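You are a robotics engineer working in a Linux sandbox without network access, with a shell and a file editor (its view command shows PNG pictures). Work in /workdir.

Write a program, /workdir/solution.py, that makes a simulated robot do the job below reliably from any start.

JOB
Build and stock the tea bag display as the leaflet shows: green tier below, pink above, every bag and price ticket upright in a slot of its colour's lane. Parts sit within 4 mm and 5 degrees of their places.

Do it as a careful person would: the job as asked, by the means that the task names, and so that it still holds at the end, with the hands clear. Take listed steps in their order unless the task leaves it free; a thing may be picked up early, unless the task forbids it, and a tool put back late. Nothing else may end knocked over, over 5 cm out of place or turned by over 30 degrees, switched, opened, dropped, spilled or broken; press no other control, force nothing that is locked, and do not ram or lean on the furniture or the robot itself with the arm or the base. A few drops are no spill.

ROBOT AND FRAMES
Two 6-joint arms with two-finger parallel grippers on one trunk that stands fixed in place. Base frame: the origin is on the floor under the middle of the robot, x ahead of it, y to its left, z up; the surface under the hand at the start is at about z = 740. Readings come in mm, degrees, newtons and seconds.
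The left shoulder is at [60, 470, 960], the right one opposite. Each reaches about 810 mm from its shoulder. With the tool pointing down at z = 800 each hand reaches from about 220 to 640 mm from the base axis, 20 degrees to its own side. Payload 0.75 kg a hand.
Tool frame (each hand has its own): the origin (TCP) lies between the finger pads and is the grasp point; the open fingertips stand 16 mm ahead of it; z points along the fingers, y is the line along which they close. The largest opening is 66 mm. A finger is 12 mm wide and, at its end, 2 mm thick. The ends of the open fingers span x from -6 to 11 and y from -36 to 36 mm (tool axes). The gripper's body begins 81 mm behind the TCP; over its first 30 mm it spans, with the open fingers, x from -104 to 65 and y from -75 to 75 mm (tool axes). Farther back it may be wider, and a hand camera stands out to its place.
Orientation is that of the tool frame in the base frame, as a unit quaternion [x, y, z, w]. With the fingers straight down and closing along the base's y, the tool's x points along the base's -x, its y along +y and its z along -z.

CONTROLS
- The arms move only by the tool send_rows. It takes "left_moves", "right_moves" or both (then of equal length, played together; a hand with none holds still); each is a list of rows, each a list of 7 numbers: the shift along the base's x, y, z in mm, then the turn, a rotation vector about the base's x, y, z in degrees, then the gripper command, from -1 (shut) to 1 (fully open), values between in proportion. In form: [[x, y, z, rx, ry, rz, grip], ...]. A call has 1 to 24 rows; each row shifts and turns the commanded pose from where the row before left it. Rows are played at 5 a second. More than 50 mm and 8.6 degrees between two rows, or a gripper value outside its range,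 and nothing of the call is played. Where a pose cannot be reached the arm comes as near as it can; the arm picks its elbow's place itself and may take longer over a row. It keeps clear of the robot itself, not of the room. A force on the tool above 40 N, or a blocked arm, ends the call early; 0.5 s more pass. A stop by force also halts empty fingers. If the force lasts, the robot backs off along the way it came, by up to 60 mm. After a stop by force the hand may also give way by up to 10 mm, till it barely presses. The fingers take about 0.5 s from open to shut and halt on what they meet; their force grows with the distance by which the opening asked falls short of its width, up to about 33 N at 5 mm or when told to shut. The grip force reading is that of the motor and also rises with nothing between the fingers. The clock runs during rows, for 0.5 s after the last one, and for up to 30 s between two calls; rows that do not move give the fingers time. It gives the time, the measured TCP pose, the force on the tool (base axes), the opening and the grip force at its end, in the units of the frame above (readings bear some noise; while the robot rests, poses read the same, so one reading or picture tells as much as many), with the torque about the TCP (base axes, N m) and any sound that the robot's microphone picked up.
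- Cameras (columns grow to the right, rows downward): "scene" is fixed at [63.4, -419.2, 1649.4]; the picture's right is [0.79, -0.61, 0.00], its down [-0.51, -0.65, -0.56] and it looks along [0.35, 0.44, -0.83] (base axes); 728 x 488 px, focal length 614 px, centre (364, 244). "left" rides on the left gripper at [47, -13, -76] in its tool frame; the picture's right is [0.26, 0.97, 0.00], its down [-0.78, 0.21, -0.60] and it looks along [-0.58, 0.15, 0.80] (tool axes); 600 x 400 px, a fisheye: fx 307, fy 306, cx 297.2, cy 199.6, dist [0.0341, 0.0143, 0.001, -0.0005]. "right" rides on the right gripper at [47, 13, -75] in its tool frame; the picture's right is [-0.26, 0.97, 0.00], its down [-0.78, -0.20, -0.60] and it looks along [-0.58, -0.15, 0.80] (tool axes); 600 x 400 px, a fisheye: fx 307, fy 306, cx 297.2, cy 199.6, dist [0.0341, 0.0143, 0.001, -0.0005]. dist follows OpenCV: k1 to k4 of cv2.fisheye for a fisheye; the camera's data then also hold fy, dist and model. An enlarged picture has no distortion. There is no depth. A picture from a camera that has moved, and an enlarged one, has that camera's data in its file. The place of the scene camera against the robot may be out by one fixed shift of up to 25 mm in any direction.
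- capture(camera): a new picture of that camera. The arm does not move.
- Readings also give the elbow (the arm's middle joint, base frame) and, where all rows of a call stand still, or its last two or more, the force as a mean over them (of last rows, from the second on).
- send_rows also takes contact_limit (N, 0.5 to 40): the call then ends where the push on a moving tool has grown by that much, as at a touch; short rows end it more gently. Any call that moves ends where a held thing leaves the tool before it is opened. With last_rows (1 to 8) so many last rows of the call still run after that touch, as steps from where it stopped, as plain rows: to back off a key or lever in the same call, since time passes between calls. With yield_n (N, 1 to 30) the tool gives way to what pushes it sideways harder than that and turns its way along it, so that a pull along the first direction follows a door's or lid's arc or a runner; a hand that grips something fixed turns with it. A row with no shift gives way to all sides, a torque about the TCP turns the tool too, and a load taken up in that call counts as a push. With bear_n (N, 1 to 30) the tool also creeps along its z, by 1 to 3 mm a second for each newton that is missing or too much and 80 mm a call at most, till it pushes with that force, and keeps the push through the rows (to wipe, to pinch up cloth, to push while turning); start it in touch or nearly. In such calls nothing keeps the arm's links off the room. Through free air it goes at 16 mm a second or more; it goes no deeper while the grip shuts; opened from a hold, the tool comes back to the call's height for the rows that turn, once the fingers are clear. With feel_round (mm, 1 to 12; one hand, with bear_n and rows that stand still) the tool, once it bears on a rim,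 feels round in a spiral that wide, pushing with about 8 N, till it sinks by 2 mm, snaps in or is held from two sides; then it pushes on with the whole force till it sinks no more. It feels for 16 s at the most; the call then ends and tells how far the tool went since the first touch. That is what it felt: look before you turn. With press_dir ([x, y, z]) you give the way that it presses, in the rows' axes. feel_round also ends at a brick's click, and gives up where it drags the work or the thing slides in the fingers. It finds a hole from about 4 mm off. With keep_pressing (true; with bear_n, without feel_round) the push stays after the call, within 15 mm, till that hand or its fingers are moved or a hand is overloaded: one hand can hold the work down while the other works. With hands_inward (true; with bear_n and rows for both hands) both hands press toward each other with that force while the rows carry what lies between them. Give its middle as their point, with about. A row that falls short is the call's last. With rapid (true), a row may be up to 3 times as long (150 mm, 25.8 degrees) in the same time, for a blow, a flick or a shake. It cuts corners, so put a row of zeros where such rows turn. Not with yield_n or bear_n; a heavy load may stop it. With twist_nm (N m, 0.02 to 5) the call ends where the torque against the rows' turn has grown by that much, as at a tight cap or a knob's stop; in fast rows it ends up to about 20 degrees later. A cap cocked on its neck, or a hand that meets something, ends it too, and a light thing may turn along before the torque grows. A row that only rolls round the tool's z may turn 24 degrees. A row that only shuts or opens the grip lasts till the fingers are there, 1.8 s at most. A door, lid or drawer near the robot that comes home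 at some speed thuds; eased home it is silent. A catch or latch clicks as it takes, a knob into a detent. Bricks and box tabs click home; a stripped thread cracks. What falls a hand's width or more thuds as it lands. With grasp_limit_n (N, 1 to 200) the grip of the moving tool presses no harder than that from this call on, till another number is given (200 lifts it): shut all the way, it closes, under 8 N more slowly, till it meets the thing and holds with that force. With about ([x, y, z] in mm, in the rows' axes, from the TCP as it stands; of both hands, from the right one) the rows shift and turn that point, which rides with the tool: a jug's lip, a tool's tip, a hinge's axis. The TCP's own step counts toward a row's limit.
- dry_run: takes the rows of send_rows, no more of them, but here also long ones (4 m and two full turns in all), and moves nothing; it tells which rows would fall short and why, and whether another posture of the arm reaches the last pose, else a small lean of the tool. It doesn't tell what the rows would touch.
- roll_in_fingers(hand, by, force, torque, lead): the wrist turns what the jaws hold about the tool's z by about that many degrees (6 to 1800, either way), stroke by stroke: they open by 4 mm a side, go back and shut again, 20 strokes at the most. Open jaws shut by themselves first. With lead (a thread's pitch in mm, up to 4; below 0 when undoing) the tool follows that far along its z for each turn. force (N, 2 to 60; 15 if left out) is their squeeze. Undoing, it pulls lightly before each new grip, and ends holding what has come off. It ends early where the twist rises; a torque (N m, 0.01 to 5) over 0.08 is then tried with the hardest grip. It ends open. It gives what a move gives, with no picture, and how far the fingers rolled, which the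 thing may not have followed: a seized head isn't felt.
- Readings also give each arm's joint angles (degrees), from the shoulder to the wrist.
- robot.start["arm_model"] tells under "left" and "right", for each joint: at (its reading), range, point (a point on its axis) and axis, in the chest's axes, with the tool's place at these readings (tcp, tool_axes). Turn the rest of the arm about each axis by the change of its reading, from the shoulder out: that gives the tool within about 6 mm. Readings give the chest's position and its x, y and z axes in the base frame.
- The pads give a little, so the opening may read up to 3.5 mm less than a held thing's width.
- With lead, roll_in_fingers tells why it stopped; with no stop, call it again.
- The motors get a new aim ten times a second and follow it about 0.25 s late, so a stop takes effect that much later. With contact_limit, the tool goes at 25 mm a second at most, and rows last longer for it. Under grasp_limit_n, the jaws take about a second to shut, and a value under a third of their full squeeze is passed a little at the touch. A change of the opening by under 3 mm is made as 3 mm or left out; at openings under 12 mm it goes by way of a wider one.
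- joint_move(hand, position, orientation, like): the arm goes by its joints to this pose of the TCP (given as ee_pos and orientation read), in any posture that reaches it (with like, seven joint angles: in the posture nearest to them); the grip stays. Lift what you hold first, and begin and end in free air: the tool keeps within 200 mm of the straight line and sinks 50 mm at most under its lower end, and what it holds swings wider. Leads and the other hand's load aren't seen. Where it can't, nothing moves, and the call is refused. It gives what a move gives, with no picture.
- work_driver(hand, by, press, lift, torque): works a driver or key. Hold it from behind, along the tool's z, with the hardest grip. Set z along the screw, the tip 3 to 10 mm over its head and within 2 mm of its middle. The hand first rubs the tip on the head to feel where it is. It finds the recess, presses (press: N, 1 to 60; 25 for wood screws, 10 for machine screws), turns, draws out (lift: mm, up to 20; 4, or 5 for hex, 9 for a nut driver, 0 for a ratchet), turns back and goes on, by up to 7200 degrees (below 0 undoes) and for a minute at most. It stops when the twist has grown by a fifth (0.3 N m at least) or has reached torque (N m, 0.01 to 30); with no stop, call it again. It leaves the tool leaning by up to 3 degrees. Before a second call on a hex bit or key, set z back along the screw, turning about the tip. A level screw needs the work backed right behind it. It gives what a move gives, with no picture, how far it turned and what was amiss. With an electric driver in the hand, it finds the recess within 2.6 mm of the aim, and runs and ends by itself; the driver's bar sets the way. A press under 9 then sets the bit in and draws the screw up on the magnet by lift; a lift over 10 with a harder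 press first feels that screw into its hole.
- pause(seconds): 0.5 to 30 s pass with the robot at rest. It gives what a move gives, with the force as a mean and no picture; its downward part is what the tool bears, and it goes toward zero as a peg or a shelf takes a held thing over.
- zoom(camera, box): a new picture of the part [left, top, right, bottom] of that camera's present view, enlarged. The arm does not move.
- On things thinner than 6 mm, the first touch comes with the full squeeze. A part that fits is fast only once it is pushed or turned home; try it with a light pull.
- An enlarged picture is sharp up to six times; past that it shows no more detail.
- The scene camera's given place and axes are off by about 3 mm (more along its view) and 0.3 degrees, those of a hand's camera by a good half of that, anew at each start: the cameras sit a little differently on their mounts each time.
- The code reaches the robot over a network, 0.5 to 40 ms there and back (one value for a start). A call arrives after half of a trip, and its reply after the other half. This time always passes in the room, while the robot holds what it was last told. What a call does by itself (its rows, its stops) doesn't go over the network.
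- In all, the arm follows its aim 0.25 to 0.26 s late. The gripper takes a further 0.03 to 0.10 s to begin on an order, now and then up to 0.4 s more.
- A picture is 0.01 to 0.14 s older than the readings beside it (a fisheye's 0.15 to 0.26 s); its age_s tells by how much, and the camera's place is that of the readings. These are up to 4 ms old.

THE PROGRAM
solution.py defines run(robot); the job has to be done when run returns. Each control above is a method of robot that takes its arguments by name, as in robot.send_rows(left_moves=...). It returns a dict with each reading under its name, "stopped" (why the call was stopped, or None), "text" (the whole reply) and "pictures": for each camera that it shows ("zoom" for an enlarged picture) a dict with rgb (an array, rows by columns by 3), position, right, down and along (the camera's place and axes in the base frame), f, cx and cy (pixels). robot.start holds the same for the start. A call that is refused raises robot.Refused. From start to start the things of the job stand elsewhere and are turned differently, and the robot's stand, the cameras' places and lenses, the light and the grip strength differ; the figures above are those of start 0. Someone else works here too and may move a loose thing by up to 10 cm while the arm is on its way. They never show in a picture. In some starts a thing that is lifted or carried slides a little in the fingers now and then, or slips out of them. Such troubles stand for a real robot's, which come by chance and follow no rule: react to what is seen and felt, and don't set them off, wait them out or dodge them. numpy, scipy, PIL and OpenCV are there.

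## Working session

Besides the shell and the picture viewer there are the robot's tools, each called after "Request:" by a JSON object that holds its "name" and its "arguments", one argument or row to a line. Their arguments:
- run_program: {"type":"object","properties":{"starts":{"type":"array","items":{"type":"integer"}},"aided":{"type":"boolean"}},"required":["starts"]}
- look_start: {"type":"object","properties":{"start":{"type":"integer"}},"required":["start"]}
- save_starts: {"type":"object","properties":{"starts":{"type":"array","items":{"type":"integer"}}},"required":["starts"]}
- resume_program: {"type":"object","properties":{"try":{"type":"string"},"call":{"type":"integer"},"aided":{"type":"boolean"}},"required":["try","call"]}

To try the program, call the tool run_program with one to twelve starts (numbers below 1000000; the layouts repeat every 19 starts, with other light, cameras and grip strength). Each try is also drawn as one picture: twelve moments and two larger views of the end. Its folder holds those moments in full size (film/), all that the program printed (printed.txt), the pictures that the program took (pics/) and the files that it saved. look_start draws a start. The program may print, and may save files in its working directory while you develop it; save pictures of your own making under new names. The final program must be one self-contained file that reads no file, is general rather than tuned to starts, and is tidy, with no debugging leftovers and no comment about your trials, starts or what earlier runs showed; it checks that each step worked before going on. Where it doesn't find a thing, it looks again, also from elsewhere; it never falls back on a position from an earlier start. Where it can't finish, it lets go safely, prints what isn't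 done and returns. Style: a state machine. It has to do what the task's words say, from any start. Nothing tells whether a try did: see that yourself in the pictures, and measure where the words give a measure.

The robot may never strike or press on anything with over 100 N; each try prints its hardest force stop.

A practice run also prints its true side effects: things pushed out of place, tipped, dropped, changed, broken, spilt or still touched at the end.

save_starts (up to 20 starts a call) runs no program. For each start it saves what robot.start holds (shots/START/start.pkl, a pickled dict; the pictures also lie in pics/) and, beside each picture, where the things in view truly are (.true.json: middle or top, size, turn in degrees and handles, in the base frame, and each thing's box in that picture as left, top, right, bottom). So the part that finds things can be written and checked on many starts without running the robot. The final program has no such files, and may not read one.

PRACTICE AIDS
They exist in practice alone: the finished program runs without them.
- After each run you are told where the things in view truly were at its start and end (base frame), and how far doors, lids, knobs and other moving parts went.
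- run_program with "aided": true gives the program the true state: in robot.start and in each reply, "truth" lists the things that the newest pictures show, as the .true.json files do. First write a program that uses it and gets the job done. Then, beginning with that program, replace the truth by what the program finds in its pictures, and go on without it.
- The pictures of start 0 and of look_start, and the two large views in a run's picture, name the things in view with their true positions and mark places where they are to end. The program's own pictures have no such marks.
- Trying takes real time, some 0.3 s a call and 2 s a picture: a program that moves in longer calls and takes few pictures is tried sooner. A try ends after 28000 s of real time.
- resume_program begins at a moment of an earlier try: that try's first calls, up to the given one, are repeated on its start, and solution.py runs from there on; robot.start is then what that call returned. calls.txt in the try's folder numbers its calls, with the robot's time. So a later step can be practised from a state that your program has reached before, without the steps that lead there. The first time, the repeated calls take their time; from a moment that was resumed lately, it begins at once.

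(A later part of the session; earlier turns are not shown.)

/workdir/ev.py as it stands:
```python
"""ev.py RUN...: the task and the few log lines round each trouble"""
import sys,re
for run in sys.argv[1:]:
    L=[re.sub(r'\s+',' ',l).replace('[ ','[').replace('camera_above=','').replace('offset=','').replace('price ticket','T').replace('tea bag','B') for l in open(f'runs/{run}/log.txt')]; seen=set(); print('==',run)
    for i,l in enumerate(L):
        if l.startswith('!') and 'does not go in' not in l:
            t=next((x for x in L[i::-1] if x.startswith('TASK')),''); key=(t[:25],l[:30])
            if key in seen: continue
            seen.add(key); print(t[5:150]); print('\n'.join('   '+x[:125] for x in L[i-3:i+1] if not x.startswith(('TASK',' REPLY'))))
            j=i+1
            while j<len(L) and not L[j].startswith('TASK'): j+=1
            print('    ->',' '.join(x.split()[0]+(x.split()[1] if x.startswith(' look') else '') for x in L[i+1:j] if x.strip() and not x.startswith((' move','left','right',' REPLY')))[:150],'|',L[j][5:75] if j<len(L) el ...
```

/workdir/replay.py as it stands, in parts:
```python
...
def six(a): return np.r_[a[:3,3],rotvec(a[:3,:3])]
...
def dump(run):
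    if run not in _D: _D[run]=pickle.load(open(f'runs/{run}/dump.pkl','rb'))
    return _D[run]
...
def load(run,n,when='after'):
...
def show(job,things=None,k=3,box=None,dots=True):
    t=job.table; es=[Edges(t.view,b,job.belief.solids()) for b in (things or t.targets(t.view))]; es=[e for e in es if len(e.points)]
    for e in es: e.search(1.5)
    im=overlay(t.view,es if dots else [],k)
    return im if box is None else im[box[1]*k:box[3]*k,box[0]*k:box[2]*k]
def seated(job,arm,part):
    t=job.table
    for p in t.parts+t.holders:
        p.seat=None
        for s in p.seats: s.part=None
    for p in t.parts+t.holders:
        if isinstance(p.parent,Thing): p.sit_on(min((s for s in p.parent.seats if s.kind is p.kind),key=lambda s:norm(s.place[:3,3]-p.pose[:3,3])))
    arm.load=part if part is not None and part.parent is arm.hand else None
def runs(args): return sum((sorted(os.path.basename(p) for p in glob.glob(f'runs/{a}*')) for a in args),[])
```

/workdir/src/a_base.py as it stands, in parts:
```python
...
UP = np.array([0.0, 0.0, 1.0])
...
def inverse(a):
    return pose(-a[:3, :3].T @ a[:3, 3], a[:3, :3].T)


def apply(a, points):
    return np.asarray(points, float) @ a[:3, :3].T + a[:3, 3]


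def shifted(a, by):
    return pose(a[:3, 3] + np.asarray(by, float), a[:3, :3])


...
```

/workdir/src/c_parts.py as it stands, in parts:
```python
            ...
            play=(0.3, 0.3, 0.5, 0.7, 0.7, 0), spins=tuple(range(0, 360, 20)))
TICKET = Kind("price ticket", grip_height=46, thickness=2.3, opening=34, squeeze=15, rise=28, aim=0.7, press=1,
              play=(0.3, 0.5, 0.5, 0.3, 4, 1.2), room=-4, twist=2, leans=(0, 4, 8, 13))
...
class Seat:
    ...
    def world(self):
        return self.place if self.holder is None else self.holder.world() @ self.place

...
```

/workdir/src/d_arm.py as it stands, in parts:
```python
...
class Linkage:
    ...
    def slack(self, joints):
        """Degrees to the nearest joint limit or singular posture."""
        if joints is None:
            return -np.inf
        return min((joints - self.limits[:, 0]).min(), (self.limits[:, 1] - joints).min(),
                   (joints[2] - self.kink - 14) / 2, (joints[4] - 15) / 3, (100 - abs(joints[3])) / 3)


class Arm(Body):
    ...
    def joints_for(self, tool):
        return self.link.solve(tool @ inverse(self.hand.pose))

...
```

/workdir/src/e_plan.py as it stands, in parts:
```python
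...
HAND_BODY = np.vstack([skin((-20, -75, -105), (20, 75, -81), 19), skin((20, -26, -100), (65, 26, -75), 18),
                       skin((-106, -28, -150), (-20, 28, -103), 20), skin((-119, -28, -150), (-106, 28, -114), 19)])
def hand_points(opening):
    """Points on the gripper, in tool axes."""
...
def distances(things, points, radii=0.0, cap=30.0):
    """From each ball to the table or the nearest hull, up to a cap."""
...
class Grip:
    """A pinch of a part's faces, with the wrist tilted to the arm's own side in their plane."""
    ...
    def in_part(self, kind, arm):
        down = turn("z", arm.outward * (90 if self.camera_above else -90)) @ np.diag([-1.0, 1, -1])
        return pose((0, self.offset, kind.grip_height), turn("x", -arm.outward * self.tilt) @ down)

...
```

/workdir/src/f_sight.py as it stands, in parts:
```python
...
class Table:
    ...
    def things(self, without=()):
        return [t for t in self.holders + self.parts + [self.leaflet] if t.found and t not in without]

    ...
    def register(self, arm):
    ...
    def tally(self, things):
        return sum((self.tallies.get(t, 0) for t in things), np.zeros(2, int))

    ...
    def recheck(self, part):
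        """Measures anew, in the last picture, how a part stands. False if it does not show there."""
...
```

View /tmp/m.png

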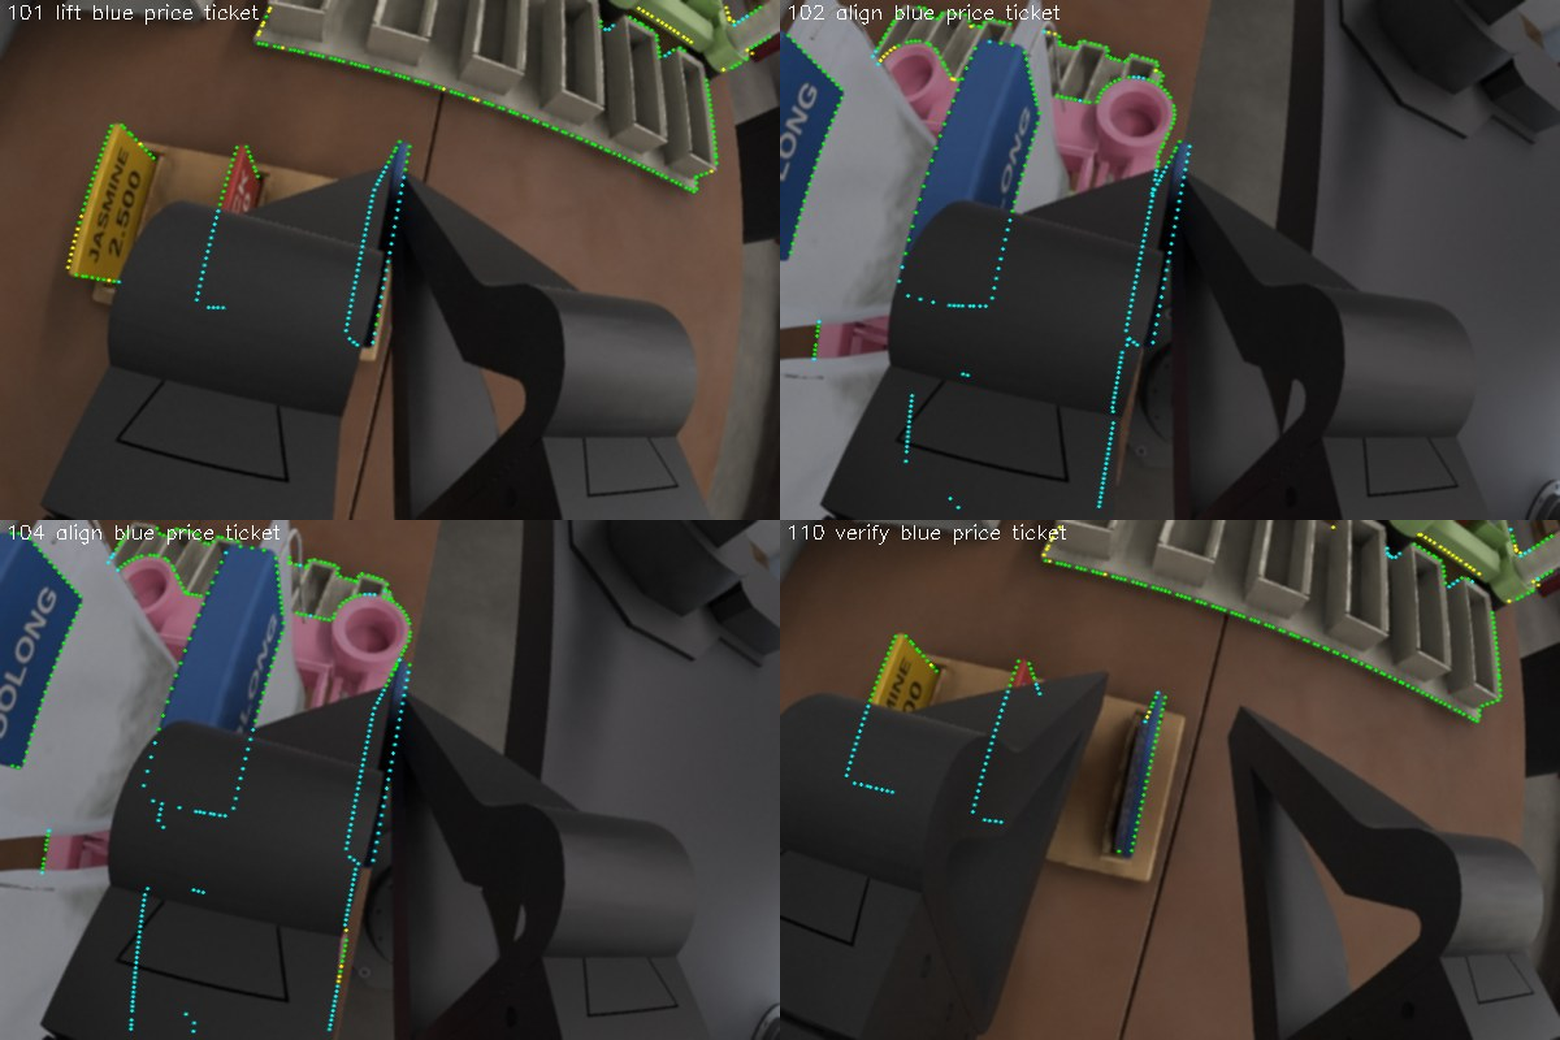

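```bash
cd /workdir && grep "^TASK.*ticket" runs/020_start*/log.txt | sed 's/runs.020_start//; s/.log.txt:TASK//; s/price ticket//; s/camera_above=//; s/, offset=0//' | awk '!s[$1$3]++' | grep -v "tilt=\(0\|8\|15\|22\)," | cut -c1-140; cat > t_tmp.py <<'E'
from replay import *
job,arm,part=load('020_start34',102); seated(job,arm,part); t=job.table
seat=[s for s in t.pink.seats if s.kind is TICKET and s.colour=='blue'][0]; P=hand_points(seat.opening); nf=len(P)-len(HAND_BODY)
for above in(True,False):
  for tilt in(0,8,15,22,28,34,40,45):
    tool=seat.world()@Grip(tilt,above,0).in_part(TICKET,arm); W=apply(tool,P); d=distances(t.things([part]),W)
    i=d[:nf].argmin(); j=nf+d[nf:].argmin()
    print(above,tilt,d[i].round(1),P[i],d[j].round(1),P[j],round(arm.link.slack(arm.joints_for(tool)),1),round(arm.link.slack(arm.joints_for(shifted(tool,UP*28))),1))
E
./py t_tmp.py
```

```text
34 left blue  from [530.4 262.1 746. ] to [ 298.7 -181.3  907.7] Grip(tilt=45, True) cost 15.6 t=990.5
44 left blue  from [314.3 314.5 746. ] to [ 307.  -107.   907.1] Grip(tilt=28, True) cost 10.0 t=898.4
48 left blue  from [526.8 394.4 746. ] to [ 363.3 -113.3  906.8] Grip(tilt=34, True) cost 6.9 t=1034.1
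54 left blue  from [310.  356.4 746. ] to [307.1 -85.6 907.3] Grip(tilt=28, True) cost 7.9 t=935.8
True 0 -0.8 [  9.28 -29.75 -44.  ] 20.6 [ 20. -26. -75.] -inf -inf
True 8 -0.9 [ 27.06 -29.75 -44.  ] 22.6 [ 20. -26. -75.] -inf -inf
True 15 -0.8 [ 27.06 -29.75 -44.  ] 22.9 [-106.  -28. -103.] -inf -inf
True 22 -0.8 [ 27.06 -29.75 -44.  ] 6.7 [-106.  -28. -103.] -inf -inf
True 28 -0.8 [ 27.06 -29.75 -44.  ] 1.5 [-106.  -28. -114.] -inf -inf
True 34 -0.7 [ 27.06 -29.75 -44.  ] 1.2 [-106.  -28. -103.] -inf -inf
True 40 -0.7 [-26.28 -29.75 -44.  ] -2.9 [-106.  -28. -103.] 5.4 1.3
True 45 -2.0 [-26.28 -29.75 -44.  ] -3.0 [ -88.8  -28.  -103. ] 10.7 8.3
False 0 -0.8 [ -8.5   29.75 -44.  ] 20.7 [ 20.  26. -75.] -inf -inf
False 8 -0.9 [-26.28  29.75 -44.  ] 12.3 [ 65.  26. -75.] -inf -inf
False 15 -0.8 [-26.28  29.75 -44.  ] 4.5 [ 65.  26. -75.] -inf -inf
False 22 -0.8 [-26.28  29.75 -44.  ] 4.0 [ 65.  26. -75.] -inf -inf
False 28 -0.8 [-26.28  29.75 -44.  ] 3.9 [ 65.   26.  -87.5] -inf -inf
False 34 -0.7 [-26.28  29.75 -44.  ] 2.5 [ 20.   37.5 -81. ] -inf -inf
False 40 -1.3 [ 27.06  29.75 -44.  ] -0.7 [ 20.   37.5 -81. ] 4.9 0.5
False 45 -2.5 [ 27.06  29.75 -44.  ] -0.7 [ 20.   37.5 -81. ] 10.4 7.9
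```

```bash
cd /workdir && python3 ev.py 020_start{47,48,56,43} | cut -c1-200; for s in 48 56; do grep -B7 "holds up" runs/020_start$s/log.txt | cut -c1-150; done; grep -h "judge.*ticket" runs/020_start{47,48,49,54,56,38,39,40,43,44,45}/log.txt | awk '{print $NF=="REDO"?$(NF-1)"R":$NF}' | tr '\n' ' '; grep -c "unjam" runs/020_start*/log.txt | sed 's/runs.020_start//; s/.log.txt//' | tr '\n' ' '; grep "REDO" runs/020_start*/log.txt | cut -c1-160
```

```text
== 020_start47
left green tier from [526.5 72.5 740. ] to [363.2 37. 740. ] Grip(tilt=15, True, 0) cost 3.6 t=85.5 
    move c51 l by [260.6 -426.3 -308.1] off [1.4 -1. 2.7 -0.2 -0.3 0.1] f [-11.7 10.2 0.2] o 43.0 
    look 12 c52 0.3s hand [0. -0. 0. -0. 0.1 -0.1] all [38 311] part [33 275] seat [526.5 72.5 740. 0. 0. 0.1] BAD green tier[33
   !Trouble('the green tier is not where it was') 
    -> recover search look13 located | left green tier from [476.5 86. 740. ] to [363.2 37. 740. ] Grip(tilt=
== 020_start48
left yellow B from [565. 195.1 746. ] to [397.6 -31.3 762.5] Grip(tilt=22, True, 0) cost 4.0 t=417.1 
    move c231 l by [-1.1 0.1 -6.6] off [1.4 -0.6 6.4 -0.6 -0.5 -0.1] f [-2.3 1.8 6.2] o 7.4 
    move c232 l by [-1.4 0.6 -6.4] off [1. -0.6 6.4 -0.6 -0.5 -0.1] f [-3.2 3.8 5.4] o 7.4 
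    move c233 l by [-1. 0.6 -6.4] off [1.5 -1.1 6.4 -0.4 -0.3 -0. ] f [-6.4 9.3 6.6] o 7.4 
   !Trouble('something holds up the left arm') 
    -> recover carry align look46 insert release verify look47 | right post from [565.3 -478.8 748. ] to [473.3 113.7 762. ] Grip(tilt=
== 020_start56
right red T from [299.8 74.3 907.4] to [299.7 74.2 907.3] Grip(tilt=22, True, 0) cost 16.7 t=1067.4 
    move c533 r by [2.5 0.2 -17.1] off [0.1 2.7 9.3 1.1 -0.9 0. ] f [-0.3 2.2 8.5] o 10.4 
    move c534 r by [-0.1 -2.7 -9.3] off [1.1 2.3 8.9 1.2 -0.8 0.1] f [-0.3 1.5 11.8] o 10.4 
    move c535 r by [-1.1 -2.3 -8.9] off [3. 1.4 8.7 1.1 -0.9 -0.2] f [-2.4 -5.7 10.8] o 10.8 
   !Trouble('something holds up the right arm') 
    -> recover | left red T from [299.6 74.4 907.3] to [299.6 74.2 907.4] Grip(tilt=22,
== 020_start43
left green tier from [531.7 50.2 740. ] to [376.3 40.6 740. ] Grip(tilt=22, True, 0) cost 3.9 t=88.4 
    look 13 c58 0.2s hand [-0.3 -0.1 0.4 0. -0.1 -0.1] all [111 173] part [111 173] inhand [-0. -0.3 0.2 -0.3 0.2 -0.1] sd [0.3 
    carry c58 
   !Trouble('the left arm was stopped: stopped in row 9 (left hand): the held thing left the tool; the commanded pose is now the
    -> recover search look14 located | left green tier from [490.8 52.9 740. ] to [376.3 40.6 740. ] Grip(til
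   move c228 l by [  0.3   0.2 -12. ] off [-0.6 -0.5  1.1  0.1  0.3 -0.2] f [ 1.8 -0.7  1.7] o 7.4 
  insert c228
   move c229 l by [  0.6   0.5 -12. ] off [-0.3  1.3 -1.1  0.3 -0.2 -0. ] f [ 1.4 -2.   1.4] o 7.4 
   move c230 l by [  0.3  -1.3 -10.4] off [ 1.1 -0.1  6.6 -0.3 -0.5 -0. ] f [-2.2  1.8  6.9] o 7.4 
   move c231 l by [-1.1  0.1 -6.6] off [ 1.4 -0.6  6.4 -0.6 -0.5 -0.1] f [-2.3  1.8  6.2] o 7.4 
   move c232 l by [-1.4  0.6 -6.4] off [ 1.  -0.6  6.4 -0.6 -0.5 -0.1] f [-3.2  3.8  5.4] o 7.4 
   move c233 l by [-1.   0.6 -6.4] off [ 1.5 -1.1  6.4 -0.4 -0.3 -0. ] f [-6.4  9.3  6.6] o 7.4 
!Trouble('something holds up the left arm')
   move c529 r by [ 0.9 -0.8 -0.5] off [ 1.1 -0.4 -2.5 -0.1  0.1  0.1] f [ 5.4 12.7  1.1] o 10.4 
   move c530 r by [-1.1  0.4  2.5] off [-1.5  0.4 -0.5 -0.2  0.1 -0. ] f [ 1.1  1.4 -3.9] o 10.4 
   move c531 r by [ 1.5 -0.4  0.5] off [ 0.6 -2.4  1.  -0.3  0.   0.1] f [-1.2  1.  -2.2] o 10.4 
   move c532 r by [-0.6  2.4 -1. ] off [ 0.7 -0.1 -1.6 -0.  -0.2  0. ] f [-3.4 -9.5 -2.4] o 10.4 
   move c533 r by [  2.5   0.2 -17.1] off [ 0.1  2.7  9.3  1.1 -0.9  0. ] f [-0.3  2.2  8.5] o 10.4 
   move c534 r by [-0.1 -2.7 -9.3] off [ 1.1  2.3  8.9  1.2 -0.8  0.1] f [-0.3  1.5 11.8] o 10.4 
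   move c535 r by [-1.1 -2.3 -8.9] off [ 3.   1.4  8.7  1.1 -0.9 -0.2] f [-2.4 -5.7 10.8] o 10.8 
!Trouble('something holds up the right arm')
1.2 0.7 1.3 1.0 0.6 3.2 1.1 0.7 8.7R 0.9 0.5 0.7 1.4 0.9 0.9 0.8 2.0 1.5 1.3 2.0 1.1 1.7 2.2 0.9 1.6 0.5 1.2 0.8 1.9 0.7 0.9 1.0 0.4 1.5 1.5 0.6 1.6 2.3 0.5 2.1 1.5 0.7 1.6 0.9 2.1 1.2 0.9 2.0 1.1 4.5R 2.6 1.9 1.1 0.6 2.7 1.6 0.4 2.9 1.3 0.5 1.2 0.8 0.6 0.8 1.4 0.5 0.4 1.9 1.4 0.5 0.8 0.5 1.1 1.0 0.3 0.7 0.7 1.7 1.5 0.8 2.3 0.8 2.2 2.3 0.6 1.6 1.1 0.2 1.7 0.4 1.2 1.4 0.3 0.9 2.8 1.0 1.5 1.4 0.6 1.2 1.8 0.5 0.9 1.3 1.0 0.7 0.5 0.8 0.4 0.6 0.7 0.5 2.0 34:72 38:1 39:0 40:0 43:0 44:0 45:0 47:1 48:0 49:0 54:0 56:0 runs/020_start47/log.txt:   judge blue price ticket [-0.  -0.1  0.1 -0.   8.7  0.3] [22 26] err 3.3 8.7 REDO
runs/020_start56/log.txt:   judge red price ticket [ 0.1  0.1  0.  -0.   4.4  0.6] [10 11] err 1.8 4.5 REDO
```

```bash
cd /workdir && cat > t_slip.py <<'E'
import glob,re,sys
for f in sorted(glob.glob('runs/0[12]*/log.txt')):
    L=open(f).read().split('\n'); n=0; st=''; t=''
    for i,l in enumerate(L):
        if l.startswith('TASK'): t=l
        if re.match(r'  \w',l): st=l.split()[0]; n+=st=='lift'
        if l.startswith('!') and ('left the' in l and ('tool' in l or 'fingers' in l) or 'not where' in l): print(f[5:-8],'lift#',n,st,t[5:t.index('from')],t[t.index(' t='):],l[9:75])
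E
python3 t_slip.py | grep -v "start30.*ticket"; cat t_slide.py | head -30; ./py t_slide.py 020_start 2>&1 | cut -c1-250 | head -40
```

```text
018_start15 lift# 14 carry right pink tier   t=646.4 'the right arm was stopped: stopped in row 8 (right hand): the hel
019_start28 lift# 2 lift left green tier   t=85.7 'the left arm was stopped: stopped in row 10 (left hand): the held
019_start30 lift# 9 lift right post   t=389.3 'the right arm was stopped: stopped in row 7 (right hand): the hel
019_start30 lift# 14 lift left pink tier   t=645.4 'the left arm was stopped: stopped in row 8 (left hand): the held 
019_start30 lift# 14 search left pink tier   t=672.0 'the pink tier is not where it was')
020_start34 lift# 13 inspect right pink tier   t=636.6 'the pink tier is not where it was')
020_start43 lift# 2 carry left green tier   t=88.4 'the left arm was stopped: stopped in row 9 (left hand): the held 
020_start47 lift# 1 lift left green tier   t=85.5 'the green tier is not where it was')
"""held part: truth vs belief at lift and align looks (common offset removed by the static things near by)"""
from replay import *
KEY={BAG:'bag',POST:'post',TICKET:'ticket',TIER:'tier'}
for run in sum((sorted(os.path.basename(p) for p in glob.glob(f'runs/{a}*')) for a in sys.argv[1:]),[]):
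    D=dump(run); T=dict(D.get('truth',[])); out=[]
    if not T: continue
    job,_,_=load(run,0); B=job.belief
    for n,L in enumerate(D['looks']):
        if L['state'] not in('lift','align') or L['call'] not in T: continue
        for a,q in zip(job.arms,L['joints']): a.joints=q
        st,cov=L['after']; B.restore(([(s,None if p is None else B.bodies[p]) for s,p in st],B.cov)); part=B.bodies[L['part']]
        def err(p):
            c=apply(p.world(),p.hull.middle); ts=[t for t in T[L['call']] if KEY[p.kind] in t['name']]
            t=min(ts,key=lambda t:norm(t['centre']-c)) if ts else None
            return (t['centre']-c,t) if t and norm(t['centre']-c)<22 else (None,None)
        e,t=err(part)
        if e is None: continue
        near=sorted((p for p in job.table.parts+job.table.holders[:2] if p is not part and err(p)[0] is not None),key=lambda p:norm(p.place()-part.place()))[:3]
        if not near: continue
        e=e-np.median([err(p)[0] for p in near],0); out.append((norm(e),f"L{n} {KEY[part.kind]} {L['state']} {e.round(1)} tilt {t['tilt']}/{lean_of(part.world()):.0f}"))
    if out: out.sort(reverse=True); print(run,len(out),'med %.1f'%np.median([o[0] for o in out]),' | '.join(o[1] for o in out[:4] if o[0]>3.2))
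020_start34 39 med 1.9 L48 post lift [0.4 0.6 6.2] tilt 0/0 | L49 post align [-1.4 -1.2  4.7] tilt 1/1 | L13 tier lift [ 2.1  3.1 -0.7] tilt 1/1 | L97 bag lift [ 3.1 -0.3  1.1] tilt 0/0
020_start38 38 med 1.3 
020_start39 35 med 1.4 L11 tier lift [ 1.8 -2.6  0.7] tilt 1/0
020_start40 35 med 1.8 
020_start43 39 med 1.3 L47 bag align [-0.7  2.3 -2.3] tilt 4/0
020_start44 34 med 1.2 
020_start45 38 med 1.3 L48 post align [0.  0.7 4.4] tilt 0/0 | L47 post lift [0.6 0.4 4.1] tilt 0/0 | L51 post lift [0.3 0.2 4.1] tilt 1/1 | L52 post align [-0.1 -0.6  3.3] tilt 1/0
020_start47 36 med 1.5 L16 tier align [-1.4 -4.7 -0.2] tilt 1/1 | L26 bag align [-0.4 -2.1 -2.5] tilt 1/0 | L21 tier lift [-1.7 -2.9 -0.2] tilt 1/1
020_start48 38 med 1.5 L46 bag align [-0.1  0.1 -5.2] tilt 1/1
020_start49 35 med 1.0 
020_start54 35 med 1.3 
020_start56 35 med 1.7 L51 post lift [ 0.7 -0.   4.5] tilt 0/1 | L20 bag align [ 1.3 -1.3 -3.7] tilt 1/0 | L14 tier align [0.2 3.3 0.4] tilt 1/1 | L52 post align [ 0.  -0.3  3.3] tilt 0/0
```

```bash
cd /workdir && for s in 56 47; do awk '/REDO/{f=1} f' runs/020_start$s/log.txt | cut -c1-150 | grep -v "^left\|^right\|^real" | sed 's/  */ /g' | head -48; done;  for s in 48 44 54; do python3 brief.py 020_start$s | grep "blue price" | cut -c1-150; done
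```

```text
 judge red price ticket [ 0.1 0.1 0. -0. 4.4 0.6] [10 11] err 1.8 4.5 REDO
 judge yellow price ticket [ 0. 0.1 -0. 0. -0.9 2.4] [20 24] err 0.4 2.6 
 judge blue price ticket [ 0.2 -0.4 0.1 0.1 0. 1.9] [22 24] err 0.5 1.9 
TASK right red price ticket from [299.8 74.3 907.4] to [299.7 74.2 907.3] Grip(tilt=22, camera_above=True, offset=0) cost 16.7 t=1067.4
 move c525 r by [-13.8 111.4 -76.8] off [-1. -0.7 1.2 0.3 0.2 -0.2] f [ -5.5 -11.1 -3.2] o 10.4 
 look 103 c526 0.2s hand [ 0.2 -0.2 -0.3 -0.1 0. -0.2] all [239 265] part [ 4 20] seat [ 3.1 0.1 -0.2 0. 3.9 1.6] BAD red price ticket[ 4 20]
 grasp c526
 move c527 r by [-7.1 0.9 -1.9] off [ 1.1 0.3 -5.3 -0.5 0.3 -0.1] f [ 5.1 11.6 1.4] o 10.4 
 move c528 r by [ 0.4 -0.3 -3.6] off [-0.9 0.8 0.5 -0.3 0. 0.1] f [2.2 5.8 0.6] o 10.4 
 move c529 r by [ 0.9 -0.8 -0.5] off [ 1.1 -0.4 -2.5 -0.1 0.1 0.1] f [ 5.4 12.7 1.1] o 10.4 
 move c530 r by [-1.1 0.4 2.5] off [-1.5 0.4 -0.5 -0.2 0.1 -0. ] f [ 1.1 1.4 -3.9] o 10.4 
 move c531 r by [ 1.5 -0.4 0.5] off [ 0.6 -2.4 1. -0.3 0. 0.1] f [-1.2 1. -2.2] o 10.4 
 move c532 r by [-0.6 2.4 -1. ] off [ 0.7 -0.1 -1.6 -0. -0.2 0. ] f [-3.4 -9.5 -2.4] o 10.4 
 move c533 r by [ 2.5 0.2 -17.1] off [ 0.1 2.7 9.3 1.1 -0.9 0. ] f [-0.3 2.2 8.5] o 10.4 
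 move c534 r by [-0.1 -2.7 -9.3] off [ 1.1 2.3 8.9 1.2 -0.8 0.1] f [-0.3 1.5 11.8] o 10.4 
 move c535 r by [-1.1 -2.3 -8.9] off [ 3. 1.4 8.7 1.1 -0.9 -0.2] f [-2.4 -5.7 10.8] o 10.8 
!Trouble('something holds up the right arm')
 recover c535
 move c537 r by [ 0. -0. 35.] off [-0.4 -0.7 -1. 0.1 0.6 -0.4] f [ 0.5 0.3 -4. ] o 10.4 
TASK left red price ticket from [299.6 74.4 907.3] to [299.6 74.2 907.4] Grip(tilt=22, camera_above=True, offset=0) cost 9.5 t=1096.6
 move c541 r by [ -25.5 -575.4 126.5] off [-3.4 2.9 -0.1 0.3 0.2 0. ] f [ 4.5 -0.8 4.5] o 10.4 
 move c544 l by [ 31.3 -425.5 -143.8] off [ 1.1 3.4 -1.8 0.1 0.2 -0. ] f [-3.6 5.6 -1.4] o 10.1 
 look 104 c545 0.3s hand [-0.1 -0.2 -0.1 0.2 0.1 -0.1] all [115 154] part [ 1 31] seat [-1.2 0.1 -0.1 0. -1.6 0.5] BAD red price ticket[ 1 31]
 grasp c545
 move c546 l by [10.3 -3. 1.4] off [ 0.2 0.7 -1.5 -0. 0.1 -0.2] f [-5.6 4.8 -2.2] o 10.1 
 move c547 l by [-1.3 -0.8 -7.4] off [-0.2 -0.8 0.7 -0.3 -0.1 0.1] f [0.4 0.4 2.6] o 10.1 
 move c548 l by [ -2.2 0.7 -19.5] off [ 3.3 -4.3 8.9 -1.3 -0.8 0. ] f [ 3.4 -2.4 11.4] o 10.1 
 move c549 l by [-3.3 4.3 -9. ] off [ 3. -4.7 9. -1.3 -0.9 -0.1] f [ 4.4 -2.2 13.5] o 10.1 
 move c550 l by [-3. 4.7 -9. ] off [-0.6 0.4 -5. 0.7 0.6 -0.2] f [ 1.1 -0.8 2.9] o 10.1 
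 opening 2.2 17.7
 lift c551
 move c552 l by [-0. 0. 28.] off [ 0. -0.9 -2.5 0.2 0.1 0.2] f [ 1. 1. -3.7] o 2.2 
 look 105 c553 0.6s hand [ 0.1 -0.1 0. 0. 0.1 0. ] all [ 85 163] part [17 33] inhand [ 0. -0.5 5.9 -0.7 -0. -0. ] sd [0.2 0.5 0.5] BAD pink
 carry c553
 move c555 l by [-5.1 1. 0.2] off [-1.8 0.6 -1.7 0.3 0.5 -0.1] f [ 5.7 -6.5 -0.3] o 2.2 
 align c555
 look 106 c556 0.2s hand [-0. -0.1 0. 0.1 0.1 0.1] all [136 158] part [28 37] inhand [ 0.1 -0.4 5.8 -0.7 0. -0.1] sd [0.2 0.4 0.5] 
 move c557 l by [ 1.9 -1.2 -8.3] off [-0.3 0.3 -4.3 0.5 0.1 -0.1] f [ 0.5 -0.4 2.7] o 2.2 
 move c558 l by [ 0.3 -0.3 4.3] off [ 1.1 0.8 -0.3 0.1 -0.2 0.1] f [ 0. -1.3 -2.9] o 2.2 
 move c559 l by [-1.1 -0.8 0.3] off [-1.2 -1.2 1.3 -0. -0.2 -0.3] f [ 1.7 -0.3 -2.6] o 2.2 
 move c560 l by [ 1.2 1.2 -1.3] off [-0.4 -0. -1.2 0.1 0. -0. ] f [ 0.5 -2.5 2. ] o 2.2 
 insert c560
 move c561 l by [ 0.4 -0. -12. ] off [-0.1 0.5 0.1 -0.1 0.1 0.2] f [-0.1 -0.4 2.4] o 2.2 
 move c562 l by [ 0.1 -0.5 -3.9] off [ 0.6 -0.8 0.8 -0.2 -0.2 -0.4] f [ 3.1 -0.9 6.2] o 2.2 
 release c562
 move c564 l by [ 0. -0. 28.] off [ 0.1 0.6 -3.2 0.4 0. 0.1] f [ 1.3 -0.1 -4.3] o 10.1 
 verify c564
 look 107 c565 0.1s hand [-0.1 0. 0.1 0. 0.1 -0.1] all [151 173] part [30 33] seat [ 0.3 -0. -0. 0. 0.4 0.6] 
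 judge blue price ticket [-0. -0.1 0.1 -0. 8.7 0.3] [22 26] err 3.3 8.7 REDO
TASK right blue price ticket from [303.2 -44.5 908.1] to [303.2 -44.3 908.1] Grip(tilt=0, camera_above=True, offset=0) cost 12.0 t=1176.8
 move c589 r by [ 0. -56.1 -78.5] off [ 0.8 -1. 2.8 0.4 -0.1 -0.2] f [-3.1 -4.3 -1.1] o 10.1 
 look 115 c590 0.6s hand [-0. 0.2 -0.2 0. -0.1 0.1] all [ 96 200] part [23 28] seat [ 6.8 0.1 -0.2 -0.1 8.5 0.3] BAD pink tier[ 44 108] blue
 grasp c590
 move c591 r by [ -1.8 1.2 -11.4] off [ 1.6 0.1 0.9 0.3 -0.2 -0. ] f [0.2 0.9 1.9] o 10.1 
 move c592 r by [-1.6 -0. -0.9] off [ 0.2 -0.4 -1.4 0.1 -0. -0. ] f [-0.2 -0.4 1.4] o 10.1 
 move c593 r by [ -3.2 0.3 -17.4] off [ 3.3 2. 4.5 0.8 -0.8 0.1] f [ 4.7 6.2 10.6] o 10.5 
 move c594 r by [-3.3 -2. -4.5] off [-0.9 0.1 -1.8 -0.1 0.1 0.1] f [1.9 1.9 2.3] o 10.1 
 opening 2.1 17.1
 lift c595
 move c596 r by [ 0. 0. 28.] off [-1. 0.2 -3.5 -0.3 0.3 0.1] f [ 1.4 1. -3.7] o 2.1 
 look 116 c597 0.8s hand [ 0.3 0.1 -0.2 -0.1 -0.1 -0. ] all [ 96 176] part [14 43] inhand [-0. 0.3 2.2 0.2 0. 0. ] sd [0.3 0.6 0.5] BAD pink
 carry c597
 move c599 r by [-5.4 -0.7 1. ] off [ 1.2 1.3 -1. -0.1 0.4 0. ] f [ 6.3 10.7 0.9] o 2.1 
 align c599
 look 117 c600 0.7s hand [ 0.1 0.1 0.2 0.1 -0.3 0. ] all [ 98 155] part [10 39] inhand [-0. 0.3 2.2 0.2 0. 0. ] sd [0.3 0.6 0.5] BAD blue
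 move c601 r by [-1.4 -1.8 -9.3] off [ 0.2 1.8 2.2 0.2 -0.3 -0. ] f [6.3 8.5 0.8] o 2.1 
 move c602 r by [-0.2 -1.7 -2.2] off [ 0.8 0.2 1.5 0.1 -0. -0. ] f [ 4.4 7.7 -0.1] o 2.1 
 move c603 r by [-0.8 -0.2 -1.5] off [ 0.3 -0.4 0.1 0.1 -0. 0. ] f [ 2.9 4.8 -0.9] o 2.1 
 insert c603
 move c604 r by [ -0.3 0.3 -12. ] off [-0.2 -0.2 -1. -0. 0. -0. ] f [-0.8 -2.1 3.4] o 2.1 
 move c605 r by [ 0.2 0.2 -4.1] off [ 0.8 2.3 3.9 0.7 -0.4 -0.3] f [-0.2 -0.6 6.7] o 2.1 
 release c605
 move c607 r by [-0. 0. 28.] off [ 0.7 0.3 2.8 -0.2 -0.1 0. ] f [-0.4 -0.3 -4. ] o 10.1 
 verify c607
 look 118 c608 0.1s hand [ 0.1 0. 0.2 -0. 0. 0.1] all [157 192] part [33 38] seat [ 0.4 0. 0. -0. 0.5 0.4] BAD blue tea bag[ 1 23]
 judge blue price ticket [ 0. 0. 0. -0. 0.5 0.7] [33 37] err 0.2 0.9 
 inspect c608
 move c610 r by [ 8.3 50.4 72.6] off [-0.8 -2.8 -0. -0.4 0.1 -0.1] f [-0.5 0.2 -3.2] o 10.1 
 look 119 c612 0.2s hand [ 0.1 -0. 0.1 -0.1 -0. 0.1] all [341 373] part [22 24] seat [ 0.6 -0.1 0. 0. 0.6 0.8] BAD blue tea bag[19 36]
 judge red price ticket [ 0. 0.3 0.1 -0.1 -0.4 0.4] [11 12] err 0.3 0.5 
 judge yellow price ticket [-0. -0.3 -0. 0. 0.1 0.6] [23 23] err 0.3 0.7 
 judge blue price ticket [ 0.1 -0.2 0.1 0. 1.2 0.6] [23 25] err 0.6 1.4 
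 move c614 r by [ -42.4 -505.6 64. ] off [-2.7 1.9 0.7 -0.2 -0.2 0.1] f [ 2.6 -0.5 2.7] o 66.1 
 move c616 l by [ 45.4 -431.2 -66. ] off [ 3. 0.3 0.9 -0. -0.4 0.2] f [0.2 2. 0.3] o 65.8 
 look 120 c617 0.2s hand [ 0.1 -0.2 0.2 -0.2 -0.1 -0. ] all [377 420] part [13 14] seat [ 0.9 -0.3 0.1 0. 1.1 0.8] 
 judge red price ticket [ 0. 0.6 0.2 -0.1 -0.8 -0.3] [21 25] err 0.7 0.9 
 judge yellow price ticket [ 0. -0.3 -0. -0. 0.3 0.9] [22 24] err 0.3 0.9 
 judge blue price ticket [ 0.1 -0.3 0.1 0.1 0.5 0.7] [13 14] err 0.4 0.8 
 finish c617
 move c619 l by [-45.5 431.5 64.3] off [-0.5 -1.5 1.1 0.1 0.2 -0.2] f [4.5 0.9 2.8] o 65.8 
l blue price ticket t34: V95 [27 30] seat [0.2 -0. -0. 0. 0.1 0. ] GR. 2.1 AL.... IN [1.2 -1.6 -0.3] [0.6 -0.2 2.5] V98 [26 32] seat [-0.5 -0. -0. 0. 
l blue price ticket t28: V89 [31 31] seat [0.3 0.1 -0. -0. 0.1 -0. ] GR.. 2.1 AL... IN [1. 0.2 1.6] [0.6 0. 0.] V92 [29 32] seat [0. -0. -0. 0. 0. 0.5
l blue price ticket t28: V93 [29 29] seat [0.1 -0. -0. 0. 0. -0. ] GR... 2.1 AL... IN [1. -0.3 0.7] [1. -0.6 0.8] V96 [25 33] seat [-0.1 -0. 0. 0. -0.
```

```bash
cd /workdir && cat > t_insp.py <<'E'
from replay import *
for run in runs(sys.argv[1:]):
    out=[]
    for n,L in enumerate(dump(run)['looks']):
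        if L['state']!='inspect' or n<85 or len(out)>3: continue
        job,arm,part=load(run,n,'before'); seated(job,arm,part); t=job.table; t.register(arm); r=[]
        for s in t.pink.seats:
            if s.kind is TICKET and s.part:
                ok=t.recheck(s.part); r.append('%d/%d%s %.1f'%(*t.tally([s.part]),'' if ok else 'X',six(inverse(s.world())@s.part.world())[4]))
        if r: out.append(f'L{n}{arm.side[0]} '+', '.join(r))
    print(run,' | '.join(out),flush=True)
E
./py t_insp.py 020_start{38,39,40,43,44,45,47,48,49,54,56} 019_start{22,23,31,32,33,36}; cat > t_tmp.py <<'E'
from replay import *
ims=[]
for run,n in(('020_start56',101),('020_start56',102),('020_start56',103),('020_start56',104)):
    job,arm,part=load(run,n,'after'); seated(job,arm,part); ims.append(show(job,[s.part for s in job.table.pink.seats if s.kind is TICKET],2,(100,0,500,400)))
cv2.imwrite('/tmp/m.png',np.vstack([np.hstack(ims[:2]),np.hstack(ims[2:])])[...,::-1])
E
./py t_tmp.py
```

```text
020_start38 L111l 24/25 -0.1, 20/24 0.2, 13/13 0.1 | L112r 13/14 -0.4, 22/24 -0.1, 22/25 0.3
020_start39 L102l 18/19 -0.1, 19/20 0.0, 12/14 0.6 | L103r 8/9 -0.3, 16/18 -0.3, 22/24 0.1
020_start40 L107l 21/24 2.3, 20/23 -0.1, 12/12 1.1 | L108r 10/12 2.3, 23/23 0.0, 24/24 0.4
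020_start43 L112l 21/24 -0.3, 23/24 0.1, 10/12 -0.3 | L113r 13/13 -0.2, 20/24 -0.2, 21/25 -0.5
020_start44 L102l 21/24 -0.5, 22/23 0.0, 13/13 1.0 | L103r 12/13 -0.3, 19/23 -0.1, 24/24 0.1
020_start45 L109l 24/24 -0.5, 21/23 -0.0, 11/12 0.0 | L110r 11/12 -0.6, 22/24 -0.1, 23/25 1.4
020_start47 L113l 23/25 -0.9, 22/22 0.3, 12/13 3.0 | L114r 14/15 -1.2, 20/23 0.3, 22/26 8.6 | L119r 11/12 -0.4, 23/23 0.1, 23/25 1.3 | L120l 21/25 -0.8, 22/24 0.2, 13/14 0.5
020_start48 L107l 23/24 0.9, 21/23 -0.1, 12/12 0.3 | L108r 11/13 0.3, 22/23 -0.2, 23/24 0.3
020_start49 L102l 22/24 1.5, 21/24 0.1, 11/12 0.3 | L103r 11/13 0.8, 22/23 -0.2, 22/25 0.8
020_start54 L105l 21/24 0.0, 23/23 -0.5, 11/11 1.2 | L106r 13/14 -0.8, 19/23 -0.0, 23/25 -0.1
020_start56 L101l 25/26 -0.9, 19/23 -0.9, 12/12 -0.3 | L102r 11/11 4.3, 19/24 -0.9, 22/24 0.0 | L108l 22/25 -0.5, 19/24 -0.8, 11/12 -0.3 | L109r 12/12 0.1, 19/24 -0.7, 23/26 -0.1
019_start22 L115l 22/24 -0.6, 22/23 -0.2, 11/12 -0.1 | L116r 12/14 -0.1, 23/24 -0.3, 22/24 0.2
019_start23 L104l 21/24 -0.4, 21/23 -0.2, 12/12 0.0 | L105r 11/13 -0.1, 22/24 -0.2, 23/26 -0.2
019_start31 L106l 23/24 1.0, 22/23 -0.1, 11/13 -0.2 | L107r 12/14 0.1, 22/23 0.2, 23/24 0.4
019_start32 L111l 23/24 0.1, 21/23 0.0, 11/12 0.2 | L112r 12/13 -0.4, 22/23 -0.1, 24/24 0.3
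019_start33 L128l 24/25 -0.5, 21/23 -0.1, 12/12 -0.3 | L129r 12/13 1.1, 22/23 -0.6, 24/25 -0.9
019_start36 L118l 20/21 0.6, 13/15 -0.2, 10/10 1.7 | L119r 11/13 -0.4, 15/17 -0.4, 23/24 0.3
```

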